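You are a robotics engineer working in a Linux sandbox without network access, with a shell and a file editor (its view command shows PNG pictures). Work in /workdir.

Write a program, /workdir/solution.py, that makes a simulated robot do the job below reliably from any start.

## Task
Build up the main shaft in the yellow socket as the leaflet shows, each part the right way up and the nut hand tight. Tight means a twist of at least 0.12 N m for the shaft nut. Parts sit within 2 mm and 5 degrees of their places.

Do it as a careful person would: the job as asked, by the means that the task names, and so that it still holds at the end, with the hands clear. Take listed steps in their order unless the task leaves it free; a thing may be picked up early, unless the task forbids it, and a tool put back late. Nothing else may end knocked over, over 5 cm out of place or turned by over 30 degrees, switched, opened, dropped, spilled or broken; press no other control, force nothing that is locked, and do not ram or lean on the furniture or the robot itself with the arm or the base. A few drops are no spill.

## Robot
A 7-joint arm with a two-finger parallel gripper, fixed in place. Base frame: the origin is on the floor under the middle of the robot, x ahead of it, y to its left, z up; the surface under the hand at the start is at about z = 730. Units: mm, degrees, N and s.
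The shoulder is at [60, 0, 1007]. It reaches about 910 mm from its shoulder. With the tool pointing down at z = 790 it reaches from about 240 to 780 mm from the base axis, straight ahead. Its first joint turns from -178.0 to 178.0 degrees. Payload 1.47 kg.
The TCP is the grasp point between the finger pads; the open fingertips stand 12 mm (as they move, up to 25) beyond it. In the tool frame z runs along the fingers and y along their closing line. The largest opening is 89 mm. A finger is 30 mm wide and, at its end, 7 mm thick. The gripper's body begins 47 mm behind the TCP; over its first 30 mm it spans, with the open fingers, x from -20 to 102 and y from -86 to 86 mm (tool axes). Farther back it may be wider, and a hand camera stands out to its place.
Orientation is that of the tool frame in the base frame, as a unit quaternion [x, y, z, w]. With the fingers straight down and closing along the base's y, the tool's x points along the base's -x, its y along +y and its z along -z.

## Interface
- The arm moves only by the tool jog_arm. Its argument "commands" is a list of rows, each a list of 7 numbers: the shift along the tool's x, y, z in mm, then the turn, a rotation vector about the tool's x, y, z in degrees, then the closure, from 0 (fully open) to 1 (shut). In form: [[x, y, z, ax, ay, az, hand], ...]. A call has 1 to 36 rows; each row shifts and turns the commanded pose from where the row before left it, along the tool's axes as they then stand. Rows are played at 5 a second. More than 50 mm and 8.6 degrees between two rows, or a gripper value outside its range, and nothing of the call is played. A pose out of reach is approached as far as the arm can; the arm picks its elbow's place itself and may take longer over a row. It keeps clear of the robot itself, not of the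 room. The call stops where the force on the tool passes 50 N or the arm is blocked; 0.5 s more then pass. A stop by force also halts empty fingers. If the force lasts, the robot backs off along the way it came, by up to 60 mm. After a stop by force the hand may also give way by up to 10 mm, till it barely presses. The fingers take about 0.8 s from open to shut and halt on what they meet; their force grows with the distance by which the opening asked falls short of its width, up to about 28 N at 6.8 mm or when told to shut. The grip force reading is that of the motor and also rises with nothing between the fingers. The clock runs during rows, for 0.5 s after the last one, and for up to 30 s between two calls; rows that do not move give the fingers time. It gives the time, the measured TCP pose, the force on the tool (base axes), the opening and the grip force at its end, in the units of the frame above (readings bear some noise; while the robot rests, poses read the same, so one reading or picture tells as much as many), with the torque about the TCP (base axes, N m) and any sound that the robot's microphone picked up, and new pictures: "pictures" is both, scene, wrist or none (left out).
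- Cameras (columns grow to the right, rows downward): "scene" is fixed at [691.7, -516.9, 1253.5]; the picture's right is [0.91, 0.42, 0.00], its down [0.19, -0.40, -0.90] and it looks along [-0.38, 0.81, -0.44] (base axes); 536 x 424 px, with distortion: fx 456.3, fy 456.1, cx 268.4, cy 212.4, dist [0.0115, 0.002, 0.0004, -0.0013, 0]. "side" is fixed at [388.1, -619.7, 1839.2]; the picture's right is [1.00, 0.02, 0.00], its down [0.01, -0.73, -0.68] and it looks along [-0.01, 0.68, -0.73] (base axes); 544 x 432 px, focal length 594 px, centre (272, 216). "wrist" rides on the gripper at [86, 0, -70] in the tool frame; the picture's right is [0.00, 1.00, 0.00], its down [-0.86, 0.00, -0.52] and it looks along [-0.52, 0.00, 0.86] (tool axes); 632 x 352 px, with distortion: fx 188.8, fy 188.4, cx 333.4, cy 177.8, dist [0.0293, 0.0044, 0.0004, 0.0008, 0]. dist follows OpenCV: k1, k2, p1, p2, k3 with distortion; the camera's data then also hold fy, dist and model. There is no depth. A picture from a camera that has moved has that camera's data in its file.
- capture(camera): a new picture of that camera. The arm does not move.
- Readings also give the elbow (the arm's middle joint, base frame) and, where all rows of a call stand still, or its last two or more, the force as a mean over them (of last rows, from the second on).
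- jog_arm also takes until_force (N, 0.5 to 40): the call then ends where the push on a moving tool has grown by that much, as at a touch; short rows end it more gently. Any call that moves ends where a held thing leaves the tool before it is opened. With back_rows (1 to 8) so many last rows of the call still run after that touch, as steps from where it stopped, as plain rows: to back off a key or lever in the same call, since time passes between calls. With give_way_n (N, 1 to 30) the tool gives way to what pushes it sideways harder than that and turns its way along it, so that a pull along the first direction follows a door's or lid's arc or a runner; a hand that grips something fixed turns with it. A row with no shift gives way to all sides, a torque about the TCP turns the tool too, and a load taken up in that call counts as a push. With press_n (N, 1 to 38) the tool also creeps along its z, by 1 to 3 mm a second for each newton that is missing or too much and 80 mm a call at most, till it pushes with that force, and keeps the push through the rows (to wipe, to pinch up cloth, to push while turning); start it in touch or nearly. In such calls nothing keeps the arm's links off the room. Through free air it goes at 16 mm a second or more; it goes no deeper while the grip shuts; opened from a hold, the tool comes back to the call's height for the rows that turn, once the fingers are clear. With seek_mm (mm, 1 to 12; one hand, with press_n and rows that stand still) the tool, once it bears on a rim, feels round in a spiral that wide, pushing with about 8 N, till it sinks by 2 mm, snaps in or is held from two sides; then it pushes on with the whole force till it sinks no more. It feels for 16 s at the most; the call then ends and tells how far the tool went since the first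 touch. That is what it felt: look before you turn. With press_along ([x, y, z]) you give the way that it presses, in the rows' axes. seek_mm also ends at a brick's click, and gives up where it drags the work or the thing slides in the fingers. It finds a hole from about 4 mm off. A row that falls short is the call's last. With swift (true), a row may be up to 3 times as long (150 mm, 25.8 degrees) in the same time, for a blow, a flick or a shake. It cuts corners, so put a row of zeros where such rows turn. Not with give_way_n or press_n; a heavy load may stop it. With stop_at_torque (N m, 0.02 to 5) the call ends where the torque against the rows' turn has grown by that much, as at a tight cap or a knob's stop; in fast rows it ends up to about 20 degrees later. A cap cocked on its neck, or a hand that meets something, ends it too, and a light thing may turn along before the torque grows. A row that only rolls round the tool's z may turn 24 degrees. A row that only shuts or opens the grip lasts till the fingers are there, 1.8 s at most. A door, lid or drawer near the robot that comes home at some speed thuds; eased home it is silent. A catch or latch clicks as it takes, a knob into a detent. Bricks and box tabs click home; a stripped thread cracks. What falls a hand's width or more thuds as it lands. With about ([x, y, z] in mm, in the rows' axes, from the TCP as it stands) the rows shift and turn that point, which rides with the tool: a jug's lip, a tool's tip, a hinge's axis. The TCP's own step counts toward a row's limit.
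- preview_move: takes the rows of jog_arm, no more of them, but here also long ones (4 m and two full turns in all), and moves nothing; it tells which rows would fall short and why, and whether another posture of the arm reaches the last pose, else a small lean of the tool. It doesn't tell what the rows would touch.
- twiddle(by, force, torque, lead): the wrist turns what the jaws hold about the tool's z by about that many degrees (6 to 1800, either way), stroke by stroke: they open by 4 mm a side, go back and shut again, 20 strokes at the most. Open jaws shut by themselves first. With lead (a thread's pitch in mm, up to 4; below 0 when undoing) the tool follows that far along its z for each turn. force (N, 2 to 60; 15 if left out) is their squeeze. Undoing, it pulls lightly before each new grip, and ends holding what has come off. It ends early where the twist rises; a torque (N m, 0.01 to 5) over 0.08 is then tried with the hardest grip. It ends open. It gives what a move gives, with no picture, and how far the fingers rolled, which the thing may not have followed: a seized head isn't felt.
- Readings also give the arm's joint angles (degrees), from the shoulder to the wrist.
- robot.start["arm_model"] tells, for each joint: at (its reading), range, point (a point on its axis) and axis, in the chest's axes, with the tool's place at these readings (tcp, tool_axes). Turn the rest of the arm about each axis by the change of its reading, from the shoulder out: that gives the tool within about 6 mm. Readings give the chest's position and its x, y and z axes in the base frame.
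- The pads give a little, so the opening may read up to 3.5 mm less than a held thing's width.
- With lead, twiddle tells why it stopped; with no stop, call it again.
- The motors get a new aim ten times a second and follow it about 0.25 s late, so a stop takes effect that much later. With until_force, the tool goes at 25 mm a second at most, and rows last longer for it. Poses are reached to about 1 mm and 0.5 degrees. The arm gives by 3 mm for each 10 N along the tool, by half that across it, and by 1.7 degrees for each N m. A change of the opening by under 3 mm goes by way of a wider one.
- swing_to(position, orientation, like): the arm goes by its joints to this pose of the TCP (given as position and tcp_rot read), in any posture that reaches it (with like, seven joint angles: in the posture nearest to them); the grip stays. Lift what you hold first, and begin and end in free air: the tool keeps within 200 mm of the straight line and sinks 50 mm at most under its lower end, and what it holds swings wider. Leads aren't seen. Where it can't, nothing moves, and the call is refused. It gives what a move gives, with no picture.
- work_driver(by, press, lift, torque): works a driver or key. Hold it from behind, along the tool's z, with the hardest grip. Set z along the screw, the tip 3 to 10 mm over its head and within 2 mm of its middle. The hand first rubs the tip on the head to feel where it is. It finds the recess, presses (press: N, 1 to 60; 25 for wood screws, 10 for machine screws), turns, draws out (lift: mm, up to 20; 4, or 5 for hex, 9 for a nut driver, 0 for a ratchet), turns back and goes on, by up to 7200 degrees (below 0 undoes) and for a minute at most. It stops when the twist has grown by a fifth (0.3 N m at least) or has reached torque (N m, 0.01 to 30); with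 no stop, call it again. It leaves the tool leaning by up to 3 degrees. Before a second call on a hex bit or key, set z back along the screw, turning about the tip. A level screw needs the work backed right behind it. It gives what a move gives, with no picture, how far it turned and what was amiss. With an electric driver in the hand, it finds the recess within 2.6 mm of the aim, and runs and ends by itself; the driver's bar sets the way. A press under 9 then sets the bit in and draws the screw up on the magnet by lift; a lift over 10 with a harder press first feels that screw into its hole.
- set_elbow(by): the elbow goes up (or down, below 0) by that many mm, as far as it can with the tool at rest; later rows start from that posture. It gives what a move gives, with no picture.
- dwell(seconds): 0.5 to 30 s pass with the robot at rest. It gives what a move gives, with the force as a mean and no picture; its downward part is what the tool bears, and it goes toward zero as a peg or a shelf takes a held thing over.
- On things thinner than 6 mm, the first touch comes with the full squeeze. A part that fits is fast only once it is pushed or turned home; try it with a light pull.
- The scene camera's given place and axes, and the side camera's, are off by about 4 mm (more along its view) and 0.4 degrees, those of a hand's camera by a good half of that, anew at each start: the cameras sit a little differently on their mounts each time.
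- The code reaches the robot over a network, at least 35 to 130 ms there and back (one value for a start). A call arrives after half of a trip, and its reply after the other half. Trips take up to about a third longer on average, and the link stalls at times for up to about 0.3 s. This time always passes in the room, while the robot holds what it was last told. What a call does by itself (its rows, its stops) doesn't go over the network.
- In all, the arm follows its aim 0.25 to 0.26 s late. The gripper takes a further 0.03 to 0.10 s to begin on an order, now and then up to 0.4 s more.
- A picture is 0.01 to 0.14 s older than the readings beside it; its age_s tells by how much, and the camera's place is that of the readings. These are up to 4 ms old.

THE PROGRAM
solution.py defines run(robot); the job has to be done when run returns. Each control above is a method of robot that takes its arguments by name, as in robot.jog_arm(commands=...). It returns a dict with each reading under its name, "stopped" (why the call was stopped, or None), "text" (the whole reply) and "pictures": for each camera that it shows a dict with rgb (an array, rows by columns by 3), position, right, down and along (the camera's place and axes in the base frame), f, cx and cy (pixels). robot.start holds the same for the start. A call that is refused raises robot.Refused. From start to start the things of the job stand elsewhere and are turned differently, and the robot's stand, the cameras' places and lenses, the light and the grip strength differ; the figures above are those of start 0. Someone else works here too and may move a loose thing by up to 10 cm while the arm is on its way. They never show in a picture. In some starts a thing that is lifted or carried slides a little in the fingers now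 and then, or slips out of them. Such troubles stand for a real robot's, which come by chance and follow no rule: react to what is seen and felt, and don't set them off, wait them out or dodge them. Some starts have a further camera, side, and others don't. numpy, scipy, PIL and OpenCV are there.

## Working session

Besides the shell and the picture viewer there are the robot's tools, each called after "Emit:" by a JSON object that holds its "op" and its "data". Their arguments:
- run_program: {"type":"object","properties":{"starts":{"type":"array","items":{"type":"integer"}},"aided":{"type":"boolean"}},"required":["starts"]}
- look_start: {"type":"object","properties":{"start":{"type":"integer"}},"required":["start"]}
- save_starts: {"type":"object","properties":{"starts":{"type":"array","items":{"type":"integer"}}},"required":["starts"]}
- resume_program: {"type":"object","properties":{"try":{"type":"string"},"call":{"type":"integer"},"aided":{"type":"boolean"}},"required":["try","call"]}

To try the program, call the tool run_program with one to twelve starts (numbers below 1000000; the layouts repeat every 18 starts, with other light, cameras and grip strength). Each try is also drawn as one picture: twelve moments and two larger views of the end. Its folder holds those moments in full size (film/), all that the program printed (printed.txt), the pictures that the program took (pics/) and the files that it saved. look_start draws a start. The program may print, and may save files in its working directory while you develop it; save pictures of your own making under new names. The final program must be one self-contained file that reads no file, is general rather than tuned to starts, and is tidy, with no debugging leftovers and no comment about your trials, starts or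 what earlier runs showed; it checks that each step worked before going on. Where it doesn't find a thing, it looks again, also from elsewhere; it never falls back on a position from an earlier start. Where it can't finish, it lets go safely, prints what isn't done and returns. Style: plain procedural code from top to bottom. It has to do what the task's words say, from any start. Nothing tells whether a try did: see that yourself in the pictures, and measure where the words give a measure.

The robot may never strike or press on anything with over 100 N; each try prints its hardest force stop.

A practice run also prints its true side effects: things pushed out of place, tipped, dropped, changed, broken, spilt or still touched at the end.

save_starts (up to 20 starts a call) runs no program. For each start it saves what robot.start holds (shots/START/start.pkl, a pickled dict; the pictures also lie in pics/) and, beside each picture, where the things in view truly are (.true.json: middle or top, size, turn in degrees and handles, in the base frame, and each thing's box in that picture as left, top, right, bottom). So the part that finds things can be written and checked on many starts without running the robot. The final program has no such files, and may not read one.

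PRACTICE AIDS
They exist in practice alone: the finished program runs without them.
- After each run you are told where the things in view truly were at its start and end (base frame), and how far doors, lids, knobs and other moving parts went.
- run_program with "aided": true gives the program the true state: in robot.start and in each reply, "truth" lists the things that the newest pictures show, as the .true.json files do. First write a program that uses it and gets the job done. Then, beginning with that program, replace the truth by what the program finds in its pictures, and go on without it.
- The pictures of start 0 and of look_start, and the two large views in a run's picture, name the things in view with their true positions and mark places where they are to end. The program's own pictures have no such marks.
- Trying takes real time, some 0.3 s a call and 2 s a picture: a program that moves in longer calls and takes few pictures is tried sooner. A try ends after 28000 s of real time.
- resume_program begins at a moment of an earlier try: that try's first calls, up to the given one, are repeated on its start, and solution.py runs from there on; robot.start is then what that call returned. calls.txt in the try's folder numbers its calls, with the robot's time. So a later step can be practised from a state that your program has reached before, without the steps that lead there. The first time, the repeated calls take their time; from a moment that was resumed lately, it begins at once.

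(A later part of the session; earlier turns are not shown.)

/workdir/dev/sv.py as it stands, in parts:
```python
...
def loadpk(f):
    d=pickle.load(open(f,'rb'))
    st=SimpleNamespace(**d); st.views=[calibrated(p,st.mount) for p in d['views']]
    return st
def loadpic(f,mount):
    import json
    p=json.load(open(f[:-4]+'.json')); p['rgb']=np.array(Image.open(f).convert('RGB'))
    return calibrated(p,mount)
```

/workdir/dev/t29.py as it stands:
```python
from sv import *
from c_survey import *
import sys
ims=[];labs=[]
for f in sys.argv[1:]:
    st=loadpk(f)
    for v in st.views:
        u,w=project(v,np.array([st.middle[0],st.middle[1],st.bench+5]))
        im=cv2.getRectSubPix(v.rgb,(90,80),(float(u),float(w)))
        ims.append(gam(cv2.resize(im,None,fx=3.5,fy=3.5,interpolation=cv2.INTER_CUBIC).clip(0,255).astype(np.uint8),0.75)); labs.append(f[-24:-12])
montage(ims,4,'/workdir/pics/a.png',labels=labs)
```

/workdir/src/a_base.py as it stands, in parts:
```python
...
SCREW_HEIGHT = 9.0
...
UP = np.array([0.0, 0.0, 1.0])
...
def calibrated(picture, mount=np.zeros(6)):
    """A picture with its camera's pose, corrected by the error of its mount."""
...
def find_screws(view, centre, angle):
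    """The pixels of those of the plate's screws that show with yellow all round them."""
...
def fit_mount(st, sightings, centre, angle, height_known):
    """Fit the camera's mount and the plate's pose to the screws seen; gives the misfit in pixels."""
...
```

```bash
cd /workdir/dev; cat > t32.py <<'E'
from sv import *
from c_survey import *
import sys,json
np.set_printoptions(suppress=True,linewidth=200)
for f0 in sorted(glob.glob('../runs/02[2-8]*/000_survey.pkl')):
    run=f0.split('/')[2]
    st=loadpk(f0); m0=st.mount.copy()
    ang=np.degrees(np.arctan2(st.frame[1,0],st.frame[0,0])); c=st.socket+SCREW_HEIGHT*UP
    fs=sorted(glob.glob(f'../runs/{run}/pics/*wrist.png'))
    views=[loadpic(f,st.mount) for f in fs[1:10]]
    views=[v for v in views if np.linalg.norm((v.pos-st.socket)[:2])<175][:7]
    out=[]
    for it in range(2):
        S=[(v.raw,find_screws(calibrated(v.raw,st.mount),c,ang)) for v in views]
        c,ang,m=fit_mount(st,S,c,ang,True); out.append(st.mount.copy())
    print(run,[len(s[1]) for s in S],m0.round(2),(out[0]-m0).round(2),(out[1]-out[0]).round(2),(c-st.socket).round(2)[:2],round(m,3))
E
python3 t32.py
```

```text
022_start0 [3, 3, 3, 4, 3, 3, 3] [-1.   -1.95  2.86 -0.11  0.32  0.12] [ 0.  0.  0.  0. -0.  0.] [-0.  0.  0.  0.  0.  0.] [0. 0.] 0.06
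022_start10 [3, 3, 3, 4, 3, 3, 3] [-0.19  1.6   3.49  0.2   0.11 -0.11] [-0.  0.  0.  0.  0. -0.] [-0.  0. -0.  0.  0.  0.] [-0.  0.] 0.054
022_start13 [3, 3, 3, 4, 3, 3, 3] [-0.82 -0.06  1.03 -0.03  0.28  0.12] [-0.  0. -0.  0. -0.  0.] [-0. -0. -0. -0.  0. -0.] [0. 0.] 0.092
022_start14 [3, 3, 3, 4, 3, 3, 3] [-0.68 -0.7  -0.21 -0.12  0.16 -0.05] [-0.  0.  0.  0.  0. -0.] [-0.  0. -0.  0.  0.  0.] [-0.  0.] 0.059
022_start17 [1, 3, 3, 4, 3, 3, 3] [ 2.64  0.69  3.02 -0.02  0.14 -0.12] [ 0.01 -0.57 -0.15 -0.11  0.   -0.01] [-0.  0.  0.  0.  0. -0.] [-0.01  0.  ] 0.07
022_start2 [4, 3, 3, 4, 3, 3, 3] [ 1.31  0.39  2.94 -0.19  0.15 -0.17] [ 0.52  0.48  0.2   0.1  -0.09 -0.05] [ 0.  0.  0.  0. -0.  0.] [ 0. -0.] 0.095
023_start13 [3, 3, 3, 4, 3, 3, 3] [-1.6  -0.51  1.94 -0.05  0.42  0.16] [ 0.  0. -0.  0. -0.  0.] [-0.  0. -0.  0.  0.  0.] [0. 0.] 0.121
023_start17 [1, 3, 3, 4, 3, 2, 3] [ 2.48  0.53  2.54 -0.07  0.12  0.1 ] [-0.01 -0.72 -0.18 -0.14  0.01 -0.01] [-0. -0. -0. -0.  0.  0.] [-0.01  0.01] 0.044
023_start2 [3, 3, 3, 4, 3, 3, 3] [ 0.96  0.15  2.49 -0.27  0.12  0.1 ] [-0.  0.  0.  0.  0. -0.] [ 0.  0.  0.  0. -0.  0.] [ 0. -0.] 0.071
024_start23 [3, 3, 3, 4, 3, 3, 4] [ 0.07 -1.16 -1.82 -0.15  0.28  0.05] [-0. -0. -0. -0.  0.  0.] [-0.  0.  0.  0.  0.  0.] [0. 0.] 0.065
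024_start24 [1, 3, 3, 4, 3, 3, 3] [ 2.21  0.76 -1.58  0.35 -0.27 -0.06] [-0.29 -1.89 -0.49 -0.37  0.05  0.04] [-0.01  0.01 -0.    0.    0.    0.  ] [-0.02 -0.01] 0.054
024_start25 [3, 3, 3, 4, 3, 3, 3] [ 2.9   2.36  3.43 -0.04  0.1   0.18] [ 0.  0.  0.  0. -0. -0.] [ 0.  0.  0.  0. -0. -0.] [ 0. -0.] 0.068
025_start26 [3, 3, 3, 4, 3, 3, 3] [-2.42  0.68 -2.68  0.19  0.15 -0.52] [-0.  0.  0.  0.  0.  0.] [ 0. -0. -0. -0. -0. -0.] [-0.  0.] 0.06
025_start27 [3, 3, 3, 4, 3, 3, 3] [-0.17  2.07  0.19 -0.06  0.21  0.04] [-0. -0.  0. -0.  0.  0.] [-0. -0. -0. -0.  0.  0.] [ 0. -0.] 0.081
025_start35 [3, 3, 3, 4, 3, 3, 3] [ 1.31 -0.34 -0.21  0.11  0.13  0.23] [ 0.  0.  0.  0. -0. -0.] [-0.  0. -0. -0. -0.  0.] [-0. -0.] 0.098
026_start26 [3, 3, 3, 4, 3, 3, 3] [-4.51 -1.79 -3.56 -0.29  0.43 -0.19] [ 0.   -0.01 -0.   -0.   -0.    0.  ] [-0. -0. -0. -0.  0.  0.] [0. 0.] 0.107
027_start26 [3, 3, 3, 4, 3, 3, 3] [-4.32 -0.51 -2.93 -0.04  0.4  -0.21] [ 0. -0. -0. -0. -0.  0.] [ 0. -0.  0. -0. -0.  0.] [0. 0.] 0.078
027_start27 [3, 3, 3, 4, 3, 3, 3] [-0.4   1.7   0.37 -0.11  0.27 -0.02] [ 0.  0.  0.  0. -0.  0.] [ 0.  0.  0.  0. -0. -0.] [ 0. -0.] 0.066
027_start28 [3, 3, 3, 4, 3, 3, 3] [ 0.38  2.02 -0.18 -0.17  0.3   0.27] [-0. -0. -0. -0.  0.  0.] [ 0. -0.  0.  0. -0.  0.] [0. 0.] 0.072
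027_start35 [3, 3, 3, 4, 3, 3, 3] [ 2.13 -0.63 -0.13  0.1   0.03  0.03] [-0. -0. -0. -0.  0. -0.] [-0. -0. -0. -0.  0.  0.] [-0. -0.] 0.073
028_start21 [2, 3, 3, 4, 3, 2, 2] [-3.72 -3.4  -2.07 -0.09  0.25  0.16] [ 0. -0.  0. -0. -0. -0.] [-0.  0.  0.  0.  0.  0.] [-0.  0.] 0.101
028_start24 [1, 3, 2, 4, 3, 3, 3] [ 2.47  1.09 -1.73  0.39 -0.32 -0.12] [-1.04 -1.03 -0.28 -0.2   0.17  0.1 ] [ 0. -0.  0. -0. -0. -0.] [-0.   -0.01] 0.065
```

```bash
cd /workdir/dev; cat > t33.py <<'E'
from sv import *
from c_survey import *
import sys,json
np.set_printoptions(suppress=True,linewidth=200)
for run in '025_start26 026_start26 027_start26 025_start35 027_start35 025_start27 027_start27 022_start13 023_start13 022_start2 023_start2'.split():
    st=loadpk(f'../runs/{run}/000_survey.pkl'); m0=st.mount.copy()
    ang=np.degrees(np.arctan2(st.frame[1,0],st.frame[0,0])); c=st.socket+SCREW_HEIGHT*UP
    fs=sorted(glob.glob(f'../runs/{run}/pics/*wrist.png'))
    views=[loadpic(f,st.mount) for f in fs[1:10]]
    views=[v for v in views if np.linalg.norm((v.pos-st.socket)[:2])<175][:7]
    seats=[loadpk(f).views for f in sorted(glob.glob(f'../runs/{run}/*_seat.pkl'))]
    out=[]
    for n in (0,1,3,15):
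        V=views+[s[1] for s in seats[:n] if len(s)>1]
        S=[(v.raw,find_screws(calibrated(v.raw,st.mount),c,ang)) for v in V]
        c,ang,m=fit_mount(st,S,c,ang,True); out.append(st.mount.round(2))
    print(run,len(seats),*out,(c-st.socket).round(2)[:2])
E
python3 t33.py
```

```text
025_start26 18 [-2.42  0.68 -2.68  0.19  0.15 -0.52] [-2.78  0.52 -2.4   0.18  0.21 -0.48] [-2.99  0.65 -2.16  0.22  0.25 -0.47] [-3.3   0.15 -2.2   0.14  0.2  -0.11] [ 0.36 -0.01]
026_start26 0 [-4.51 -1.8  -3.56 -0.29  0.43 -0.19] [-4.51 -1.8  -3.56 -0.29  0.43 -0.19] [-4.51 -1.8  -3.56 -0.29  0.43 -0.19] [-4.51 -1.8  -3.56 -0.29  0.43 -0.19] [0. 0.]
027_start26 19 [-4.31 -0.51 -2.93 -0.04  0.39 -0.21] [-3.64  0.48 -2.15  0.18  0.28 -0.25] [-3.42  0.31 -2.08  0.16  0.24 -0.24] [-3.23  0.19 -2.16  0.14  0.13  0.02] [ 0.12 -0.08]
025_start35 11 [ 1.31 -0.34 -0.21  0.11  0.13  0.23] [ 2.23 -0.53  0.06  0.1  -0.02  0.16] [ 2.3  -0.41  0.2   0.13 -0.03  0.13] [ 2.26 -0.29  0.23  0.15 -0.01  0.09] [-0.01  0.04]
027_start35 28 [ 2.12 -0.63 -0.13  0.1   0.03  0.03] [ 2.49 -0.9   0.03  0.06 -0.04  0.04] [ 2.5  -1.12  0.25  0.03 -0.05  0.07] [ 2.59 -1.23  0.06  0.01 -0.1   0.21] [ 0.09 -0.04]
025_start27 5 [-0.18  2.06  0.19 -0.06  0.21  0.04] [-0.45  1.9   0.76 -0.05  0.25  0.1 ] [-0.25  1.8   0.97 -0.06  0.21  0.1 ] [-0.22  1.72  0.98 -0.07  0.2   0.11] [ 0.   -0.01]
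027_start27 2 [-0.4   1.7   0.37 -0.11  0.27 -0.02] [-0.19  1.69  0.85 -0.08  0.23 -0.01] [-0.13  1.63  0.9  -0.09  0.21  0.03] [-0.13  1.63  0.9  -0.09  0.21  0.03] [ 0.02 -0.06]
022_start13 19 [-0.82 -0.06  1.03 -0.03  0.28  0.12] [-0.02 -0.12  1.06 -0.03  0.15  0.06] [ 0.27 -0.18  1.03 -0.05  0.1   0.04] [ 0.19 -0.12  1.08 -0.04  0.12  0.03] [0.06 0.04]
023_start13 10 [-1.59 -0.5   1.94 -0.05  0.42  0.17] [-0.03 -0.92  1.52 -0.15  0.17  0.04] [ 0.13 -0.89  1.64 -0.14  0.12  0.11] [ 0.17 -0.6   1.76 -0.08  0.09  0.17] [ 0.05 -0.11]
022_start2 10 [ 1.83  0.87  3.15 -0.09  0.06 -0.22] [ 0.92  0.32  2.97 -0.19  0.21 -0.14] [ 0.69  0.56  2.93 -0.16  0.26 -0.14] [ 0.57  0.44  2.9  -0.18  0.25 -0.05] [0.05 0.02]
023_start2 16 [ 0.96  0.15  2.49 -0.27  0.12  0.1 ] [ 0.34  0.12  2.85 -0.25  0.23  0.14] [ 0.48  0.13  2.97 -0.24  0.2   0.14] [ 0.44  0.18  2.96 -0.23  0.21  0.15] [0.01 0.01]
```

```bash
cd /workdir; sed -n 213,300p runs/028_start24/log.txt | sed 's/np.float64//g' | cut -c1-420 | grep -v "preview\|anyway"
```

```text
    joints [134.5, 23.8, -127.1, 155.2, 27.9, 43.2, -6.0] err [0.55, -0.41, 0.36] froll 0.0 bearing 5 heading 170 lean 0 zero 159
  look large dog gear [-0.15, -1.35] 0.87 at [-76.45, -75.85, 12.0]
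  grip large dog gear 56.3 err [4.19, 0.14, 0.74] F [0.4, 1.0, -0.3]
  set down [-39.27, -135.94, 22.21] 169.94 0.0 level 0.0 drop 0.0
    joints [138.0, 19.9, -131.7, 169.1, 32.4, 28.3, -14.6] err [0.22, -0.98, -0.06] froll 0.0 bearing -3 heading 170 lean 0 zero 158
  plan (13, 78, -47, 0, 0, 88.8)
    joints [148.4, 29.9, -145.0, 168.3, 26.4, 39.9, -153.6] err [0.66, -0.22, 0.06] froll 0.0 bearing -2 heading -47 lean 0 zero 161
  plan (13, 59, -157, 0, 0, 88.8)
    joints [135.4, 35.2, -130.0, 166.9, 38.9, 44.8, -52.8] err [0.76, 0.18, -0.74] froll 0.0 bearing -2 heading -157 lean 0 zero 152
  plan (13, 68, 113, 0, 0, 88.8)
    joints [134.6, 36.6, -128.6, 167.1, 40.5, 45.5, 36.2] err [-0.24, 0.48, -0.34] froll 0.0 bearing -2 heading 113 lean 0 zero 151
  plan (13, 76, 23, 0, 0, 88.8)
    joints [133.8, 36.7, -127.9, 166.8, 41.1, 45.8, 125.6] err [0.96, 0.58, -0.14] froll 0.0 bearing -2 heading 23 lean 0 zero 151
  examine large dog gear 4 [-37.67, -137.03, 12.0] tilt 0.0 0.77
  plan (-44, 27, 100, -55, 0, (68.0))
    joints [132.4, 41.6, -77.5, 153.3, -2.6, 54.1, 126.5] err [0.95, -0.02, -0.22] froll 35.98 bearing 14 heading 100 lean -55 zero 174
  look large dog gear [-1.15, 3.0] 0.95 at [-40.67, -138.18, 12.0]
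  grip large dog gear 56.4 err [0.75, -1.34, 2.93] F [-0.3, -0.1, -1.0]
  set down [-27.5, -137.82, 33.04] 99.99 35.5 level 125.0 drop 0.0
    joints [108.5, 1.4, -133.8, 154.6, 36.4, 54.9, 25.5] err [-0.22, 0.1, -0.88] froll 28.34 bearing -5 heading 100 lean 36 zero 174
  tip over [0.13, -0.15, -0.5] clock: 941.1 / wrist_force: [0.0, 2.6, 5.1] / moment: [0.15, 0.0, 0.04] / finger_gap: 56.4 / joint angles: [111.0, -9.1, -141.0, 150.6, 28.4, 49.8, 26.9]
  plan (12, 63, -53, 0, 0, 88.8)
    joints [143.4, 27.1, -146.7, 167.0, 23.2, 38.6, -151.0] err [-0.2, -0.1, -0.64] froll 0.0 bearing -8 heading -53 lean 0 zero 164
  plan (12, 58, -143, 0, 0, 88.8)
    joints [128.3, 33.5, -129.2, 165.8, 38.0, 43.7, -72.2] err [-0.6, 0.3, -0.84] froll 0.0 bearing -8 heading -143 lean 0 zero 153
  plan (13, 63, 127, 0, 0, 88.8)
    joints [130.0, 32.6, -131.2, 166.0, 36.6, 42.7, 18.9] err [0.9, 0.0, -0.24] froll 0.0 bearing -8 heading 127 lean 0 zero 154
  plan (13, 68, 37, 0, 0, 88.8)
    joints [129.9, 32.2, -131.5, 165.6, 35.8, 43.0, 109.2] err [1.8, -0.4, 0.96] froll 0.0 bearing -8 heading 37 lean 0 zero 154
  examine large dog gear 4 [-15.13, -129.26, 31.0] tilt 90.0 0.45
  plan (4, 4, 180, 0, 0, (60.0))
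    joints [159.3, -31.8, -126.0, 110.5, -31.8, 53.9, 48.9] err [-0.16, -0.16, 0.32] froll 0.0 bearing 27 heading 180 lean 0 zero -158
  look ring, teeth up [-2.0, -0.5] 1.15 at [-294.5, 72.68, 15.5]
  grip ring, teeth up 48.5 err [-0.56, -1.34, -0.72] F [-0.6, 0.6, -0.3]
  set down [-40.0, -140.63, 18.5] 180.0 0.0 level 0.0 drop 0.0
    joints [9.1, -21.9, -13.1, 168.9, -13.0, 30.9, 8.2] err [17.11, -1.2, 33.96] froll 0.0 bearing -2 heading 180 lean 0 zero -170
  approach failed [17.11, -1.2, 33.96] clock: 1026.2 / wrist_force: [0.3, 0.1, 0.4] / moment: [0.02, 0.01, 0.01] / finger_gap: 48.5 / joint angles: [9.1, -21.9, -13.1, 168.9, -13.0, 30.9, 8.2] / stops so far: 1, the hardest at 52 N / stopped in row 9: the force on the tool passed its limit at 52 N (the readings are from after the stop); the commanded pose is now the measured one
  set down [-39.69, -140.55, 18.5] -150.27 0.0 level 0.0 drop 0.0
    joints [15.4, -22.7, -21.9, 168.9, -20.0, 30.6, -17.5] err [18.83, -4.89, 33.76] froll 0.0 bearing -3 heading -150 lean 0 zero -165
  approach failed [18.83, -4.89, 33.76] clock: 1033.3 / wrist_force: [-0.1, -0.5, 3.7] / moment: [-0.07, 0.01, 0.0] / finger_gap: 48.5 / joint angles: [15.4, -22.7, -21.9, 168.9, -20.0, 30.6, -17.5] / stops so far: 2, the hardest at 57 N / stopped in row 10: the force on the tool passed its limit at 57 N (the readings are from after the stop); the commanded pose is now the measured one
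  set down [-39.46, -140.32, 18.5] -120.72 0.0 level 0.0 drop 0.0
    joints [25.5, -16.6, -34.7, 170.7, -22.3, 25.0, -46.8] err [0.01, -0.26, -1.14] froll 0.0 bearing -3 heading -121 lean 0 zero -165
  plan (13, 79, -47, 0, 0, 88.8)
    joints [42.3, -37.7, -52.8, 167.1, -42.5, 46.6, -104.6] err [-0.02, 0.46, -0.28] froll 0.0 bearing -2 heading -47 lean 0 zero -150
  plan (13, 60, -157, 0, 0, 88.8)
    joints [-9.5, -25.9, 8.2, 169.3, 6.0, 36.6, -29.8] err [0.68, -1.74, -0.48] froll 0.0 bearing -3 heading -157 lean 0 zero 176
  plan (13, 69, 113, 0, 0, 88.8)
    joints [-30.9, -30.2, 34.8, 168.8, 26.5, 39.6, 46.6] err [-0.52, 0.16, -0.88] froll 0.0 bearing -2 heading 113 lean 0 zero 161
  plan (13, 76, 23, 0, 0, 88.8)
    joints [-44.1, -36.0, 49.7, 167.2, 39.5, 45.1, 126.7] err [1.08, 0.16, 1.22] froll 0.0 bearing -2 heading 23 lean 0 zero 152
  examine ring, teeth up 4 [-40.64, -137.59, 3.5] tilt 0.0 1.07
```

```bash
cd /workdir; python3 - <<'E'
import re,glob,numpy as np
np.set_printoptions(suppress=True,linewidth=200)
for f in sorted(glob.glob('runs/02[5-8]*/log.txt')):
    J=[]
    for l in open(f):
        m=re.match(r'\s+joints \[(.*?)\] err \[(.*?)\] froll ([\d.]+) bearing (-?\d+) heading (-?\d+) lean (-?\d+)',l)
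        if m: J.append([*eval(m[1]),*eval(m[2]),float(m[3]),float(m[4]),float(m[5]),float(m[6])])
    J=np.array(J)
    if len(J): print(f[5:17],len(J),'|j3|>45:',(abs(J[:,2])>45).sum(),'>80:',(abs(J[:,2])>80).sum(),'j4max',J[:,3].max(),'j2min',J[:,1].min(),'err>2:',(np.linalg.norm(J[:,7:10],axis=1)>2).sum())
E
grep -n "joints\|set down\|examine\|grip " runs/028_start24/log.txt | sed -n 40,75p | cut -c1-200
```

```text
026_start26/ 20 |j3|>45: 0 >80: 0 j4max 118.8 j2min -1.9 err>2: 7
027_start26/ 93 |j3|>45: 67 >80: 67 j4max 137.2 j2min -59.2 err>2: 3
027_start27/ 92 |j3|>45: 0 >80: 0 j4max 119.8 j2min -2.0 err>2: 1
027_start28/ 111 |j3|>45: 1 >80: 0 j4max 165.4 j2min -40.0 err>2: 0
027_start35/ 125 |j3|>45: 0 >80: 0 j4max 141.7 j2min -5.5 err>2: 3
028_start21/ 124 |j3|>45: 10 >80: 2 j4max 153.1 j2min -54.1 err>2: 2
028_start24/ 109 |j3|>45: 52 >80: 35 j4max 170.7 j2min -71.0 err>2: 3
96:    joints [5.4, 32.1, 31.5, 112.5, 4.6, 68.6, 34.3] err [-0.59, -0.35, -0.27] froll 17.82 bearing 44 heading -180 lean 36 zero 170
99:    joints [26.1, 5.0, 17.1, 139.2, -2.6, 35.8, -92.9] err [0.19, -0.49, -0.98] froll 0.0 bearing 43 heading -42 lean 0 zero -178
101:    joints [18.2, 5.3, 25.0, 138.8, -3.9, 36.6, -2.0] err [0.49, -0.29, 0.72] froll 0.0 bearing 43 heading -132 lean 0 zero -177
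103:    joints [17.2, 5.1, 26.0, 139.1, -4.0, 36.3, 7.8] err [-0.91, -0.59, 0.22] froll 0.0 bearing 43 heading -142 lean 0 zero -177
105:    joints [6.0, 5.7, 37.1, 139.2, -5.6, 36.2, 119.2] err [-0.71, -0.49, 0.52] froll 0.0 bearing 43 heading 108 lean 0 zero -176
108:  examine ring, teeth down 4 [-341.91, -94.44, 3.5] tilt 180.0 1.06
110:    joints [-20.2, 15.0, -37.7, 124.4, 13.3, 44.5, -16.6] err [-1.13, -0.51, 0.33] froll 0.0 bearing -57 heading 130 lean 0 zero 170
112:  grip taper bearing 41.7 err [0.85, 0.16, -0.53] F [0.1, -0.4, 0.4]
114:  set down [280.58, -119.51, 25.54] 130.03 0.0 level 0.0 drop 0.0
115:    joints [-7.8, 16.8, -40.8, 135.9, 20.4, 32.8, -14.7] err [0.55, 0.05, 1.01] froll 0.0 bearing -50 heading 130 lean 0 zero 165
117:    joints [5.7, 12.9, -55.3, 134.7, 17.2, 39.1, -107.6] err [0.59, 0.82, 0.03] froll 0.0 bearing -50 heading -135 lean 0 zero 167
119:    joints [-4.1, 10.6, -45.5, 134.9, 12.3, 38.2, -13.9] err [0.89, 0.52, -0.47] froll 0.0 bearing -50 heading 135 lean 0 zero 171
121:    joints [-3.6, 10.4, -46.0, 134.9, 11.9, 38.3, 16.2] err [0.39, 0.02, 0.53] froll 0.0 bearing -50 heading 105 lean 0 zero 171
123:    joints [-10.3, 9.8, -39.2, 134.8, 9.8, 37.9, 87.8] err [1.29, -0.28, -1.27] froll 0.0 bearing -50 heading 35 lean 0 zero 173
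126:  examine taper bearing 4 [281.91, -117.75, 7.5] tilt 0.0 0.88
140:    joints [27.9, -71.0, -107.0, 125.3, -19.9, 53.3, -96.2] err [0.61, -0.23, 0.31] froll 47.79 bearing -60 heading -150 lean -55 zero -175
142:  grip taper bearing 41.2 err [0.74, 0.2, -0.44] F [0.8, 0.3, 0.5]
144:  set down [269.66, -102.03, 30.1] -149.99 35.5 level 125.0 drop 0.0
145:    joints [101.4, -35.1, -129.5, 118.6, -58.5, 76.1, -23.7] err [0.49, -0.3, -0.74] froll 32.36 bearing -47 heading -150 lean 36 zero -175
148:    joints [99.4, -9.6, -146.9, 134.1, -8.1, 38.2, -109.3] err [0.36, -0.53, -0.37] froll 0.0 bearing -47 heading -112 lean 0 zero -174
150:    joints [92.4, -10.0, -139.9, 134.5, -10.5, 38.2, 2.6] err [-0.84, 0.17, 0.43] froll 0.0 bearing -47 heading 138 lean 0 zero -172
152:    joints [91.8, -10.4, -139.1, 134.1, -10.9, 38.6, 13.2] err [0.46, 0.27, 0.63] froll 0.0 bearing -47 heading 128 lean 0 zero -172
154:    joints [84.1, -12.0, -131.7, 133.8, -14.1, 39.0, 104.9] err [0.16, -1.23, 0.43] froll 0.0 bearing -47 heading 38 lean 0 zero -170
157:  examine taper bearing 4 [273.88, -100.6, 24.0] tilt 92.0 0.61
161:    joints [67.9, -19.4, -142.2, 129.6, 39.9, 54.6, -133.2] err [0.6, -0.1, 0.34] froll 45.14 bearing -57 heading -151 lean -45 zero 174
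163:  grip taper bearing 41.6 err [-1.46, -0.11, -0.25] F [0.5, 0.8, 1.3]
165:  set down [276.12, -113.0, 24.47] -150.92 35.5 level 43.0 drop 0.0
166:    joints [98.3, -35.7, -128.1, 119.8, -60.0, 75.8, -22.9] err [-0.46, 0.78, 0.58] froll 32.9 bearing -49 heading -151 lean 36 zero 174
168:    joints [97.7, -8.0, -147.6, 135.6, -7.0, 37.7, -89.8] err [-0.2, -0.01, 0.63] froll 0.0 bearing -50 heading -135 lean 0 zero -175
170:    joints [91.3, -9.0, -141.3, 135.4, -9.3, 38.0, 1.9] err [-0.3, 0.49, -0.57] froll 0.0 bearing -50 heading 135 lean 0 zero -173
172:    joints [89.8, -8.9, -139.7, 135.4, -9.4, 38.1, 11.9] err [-0.4, 0.19, 1.23] froll 0.0 bearing -50 heading 125 lean 0 zero -173
174:    joints [82.5, -10.6, -132.5, 135.2, -12.7, 38.2, 104.3] err [0.2, -0.11, -0.97] froll 0.0 bearing -50 heading 35 lean 0 zero -171
177:  examine taper bearing 4 [281.82, -123.86, 7.5] tilt 180.0 0.92
194:    joints [62.3, -30.5, -143.5, 124.2, 37.7, 60.7, -139.4] err [-0.06, -0.55, -0.89] froll 47.5 bearing -61 heading -150 lean -55 zero 173
196:  grip taper bearing 41.8 err [1.7, -0.36, -1.51] F [-0.4, -0.3, 0.1]
198:  set down [268.93, -100.74, 27.28] -150.0 35.5 level 125.0 drop 0.0
```

```bash
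cd /workdir; sed -n 418,520p runs/028_start21/log.txt | sed 's/np.float64//g' | cut -c1-330 | grep -v "preview"; cd dev; python3 t29.py ../runs/028_start21/036_examine.pkl ../runs/028_start21/039_examine.pkl ../runs/028_start21/041_examine.pkl ../runs/028_start24/035_examine.pkl
```

```text
    joints [33.7, -9.2, -1.8, 150.6, -0.8, 38.7, 42.7] err [-0.61, -0.61, -0.87] froll 0.0 bearing 32 heading 170 lean 0 zero -179
  look small dog gear [-0.15, 0.35] 0.89 at [122.03, -119.03, 12.0]
  grip small dog gear 50.6 err [0.89, -0.91, -0.73] F [-0.3, -0.3, 0.7]
  set down [-339.29, -39.51, 24.73] 169.96 0.0 level 0.0 drop 0.0
    joints [70.3, 34.7, 18.5, 103.5, -15.0, 43.9, 106.7] err [0.12, 0.12, 0.33] froll 0.0 bearing 87 heading 170 lean 0 zero -170
  plan (12, 41, 22, 0, 0, 88.8)
    joints [47.3, 39.5, 47.0, 101.1, -34.9, 54.9, -92.9] err [0.35, 0.65, 0.13] froll 0.0 bearing 86 heading 22 lean 0 zero -158
  plan (12, 34, -88, 0, 0, 88.8)
    joints [74.2, 30.0, 14.0, 102.7, -8.9, 48.3, 0.7] err [0.35, 0.65, -0.27] froll 0.0 bearing 86 heading -88 lean 0 zero -174
  plan (12, 46, -98, 0, 0, 88.8)
    joints [75.9, 29.9, 12.2, 102.5, -8.3, 48.6, 10.5] err [0.25, 0.05, -0.47] froll 0.0 bearing 86 heading -98 lean 0 zero -175
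  plan (12, 68, 152, 0, 0, 88.8)
    joints [86.7, 29.1, -0.2, 102.8, -0.2, 48.1, 115.3] err [0.55, 0.55, 0.73] froll 0.0 bearing 86 heading 152 lean 0 zero -180
    anyway [(0.79), (0.62)] [((0.73), 174, 19), ((0.67), 161, 18), ((0.73), 175, 19), ((0.73), 174, 19)]
    anyway [(0.79), (0.62)] [((0.73), 173, 19), ((0.67), 161, 18), ((0.73), 175, 19), ((0.85), 6, 10)]
  examine small dog gear 4 [-338.3, -38.92, 10.41] tilt 6.39 0.85
  plan (-47, 37, -140, -35, 0, (62.0))
    joints [89.5, 17.9, 8.8, 125.0, -65.2, 35.0, 112.2] err [-0.46, 0.23, -0.59] froll 53.83 bearing 91 heading -140 lean -35 zero -180
  look small dog gear [0.0, 0.2] 1.15 at [-338.44, -38.77, 10.41]
  descent [-5.51, -4.31, 11.63] clock: 1541.2 / wrist_force: [0.7, -0.9, 1.1] / moment: [0.03, 0.0, -0.02] / finger_gap: 61.8 / joint angles: [87.9, 29.2, 5.2, 118.3, -74.7, 30.5, 118.3] / stopped in row 3: the force on the tool changed by as much as was asked; the commanded pose now lies on the row's line, as far along as the t
  plan (-48, 11, -10, -55, 0, (62.0))
    joints [42.1, 48.5, 25.2, 90.4, 35.5, 68.7, -128.1] err [-0.45, -0.38, -1.06] froll 49.84 bearing 79 heading -10 lean -55 zero -180
  look small dog gear [-10.3, 10.3] 0.22 at [-353.0, -38.75, 10.41]
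  plan (12, 40, 22, 0, 0, 88.8)
    joints [68.4, 31.0, 21.0, 102.4, -14.2, 49.2, -105.9] err [0.9, 0.1, 0.13] froll 0.0 bearing 87 heading 22 lean 0 zero -171
  plan (12, 32, -88, 0, 0, 88.8)
    joints [78.5, 29.6, 9.2, 102.7, -5.9, 48.2, -1.4] err [0.8, -0.2, -0.17] froll 0.0 bearing 87 heading -88 lean 0 zero -176
  plan (12, 43, -98, 0, 0, 88.8)
    joints [80.3, 29.4, 7.3, 102.8, -4.6, 48.1, 8.0] err [-0.8, -0.1, -0.17] froll 0.0 bearing 87 heading -98 lean 0 zero -177
  plan (12, 66, 152, 0, 0, 88.8)
    joints [89.9, 29.3, -3.6, 102.7, 2.5, 48.1, 113.4] err [0.4, 0.3, 0.03] froll 0.0 bearing 87 heading 152 lean 0 zero 178
    anyway [(0.32), (0.3)] [((0.6), 32, 13), ((0.68), 25, 9), ((0.68), 21, 10), ((0.5), 162, 22)]
    anyway [(0.78), (0.59)] [((0.7), 173, 18), ((0.71), 175, 18), ((0.71), 172, 18), ((0.71), 175, 18)]
  examine small dog gear 4 [-367.8, -48.27, 12.0] tilt 0.0 0.78
  plan (-44, 23, -10, -55, 0, (62.0))
    joints [46.2, 47.4, 23.9, 91.2, 38.7, 66.5, -127.7] err [0.12, -0.1, -0.08] froll 51.59 bearing 82 heading -10 lean -55 zero 179
  look small dog gear [0.15, -2.15] 1.02 at [-366.18, -49.68, 12.0]
  grip small dog gear 50.3 err [-0.43, -0.88, 1.17] F [0.3, 0.8, -0.4]
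  set down [-329.02, -32.36, 28.7] 169.95 35.5 level 125.0 drop 0.0
    joints [71.9, 37.0, 2.6, 100.3, 42.6, 55.4, 55.1] err [0.1, 0.2, 0.86] froll 39.39 bearing 86 heading 170 lean 36 zero 179
  tip over [-1.31, 1.33, -1.0] clock: 1648.0 / wrist_force: [-1.6, -0.1, 6.5] / moment: [-0.03, 0.11, -0.03] / finger_gap: 50.3 / joint angles: [69.4, 40.9, 2.8, 98.3, 42.4, 55.1, 52.1]
  plan (12, 57, 20, 0, 0, 88.8)
    joints [66.8, 30.8, 20.4, 102.7, -14.1, 49.0, -105.5] err [0.17, -1.23, -1.07] froll 0.0 bearing 85 heading 20 lean 0 zero -171
  plan (12, 50, -90, 0, 0, 88.8)
    joints [76.2, 29.4, 9.6, 102.8, -6.1, 48.3, -1.3] err [-0.43, -0.33, 0.73] froll 0.0 bearing 85 heading -90 lean 0 zero -176
  plan (13, 61, -100, 0, 0, 88.8)
    joints [77.2, 29.3, 8.3, 102.7, -5.2, 48.4, 8.2] err [0.67, 0.07, 1.13] froll 0.0 bearing 84 heading -100 lean 0 zero -177
  plan (13, 79, 170, 0, 0, 88.8)
    joints [86.0, 29.1, -1.7, 102.9, 1.1, 48.0, 94.2] err [-0.03, -0.03, 0.53] froll 0.0 bearing 85 heading 170 lean 0 zero 179
    anyway [(0.29), (0.24)] [((0.53), 86, 26), ((0.45), 90, 25), ((0.54), 86, 26), ((0.36), 32, 18)]
    anyway [(0.29), (0.24)] [((0.53), 86, 26), ((0.46), 92, 24), ((0.54), 86, 26), ((0.36), 32, 18)]
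  examine small dog gear 4 [-321.69, -24.87, 25.5] tilt 86.0 0.54
```

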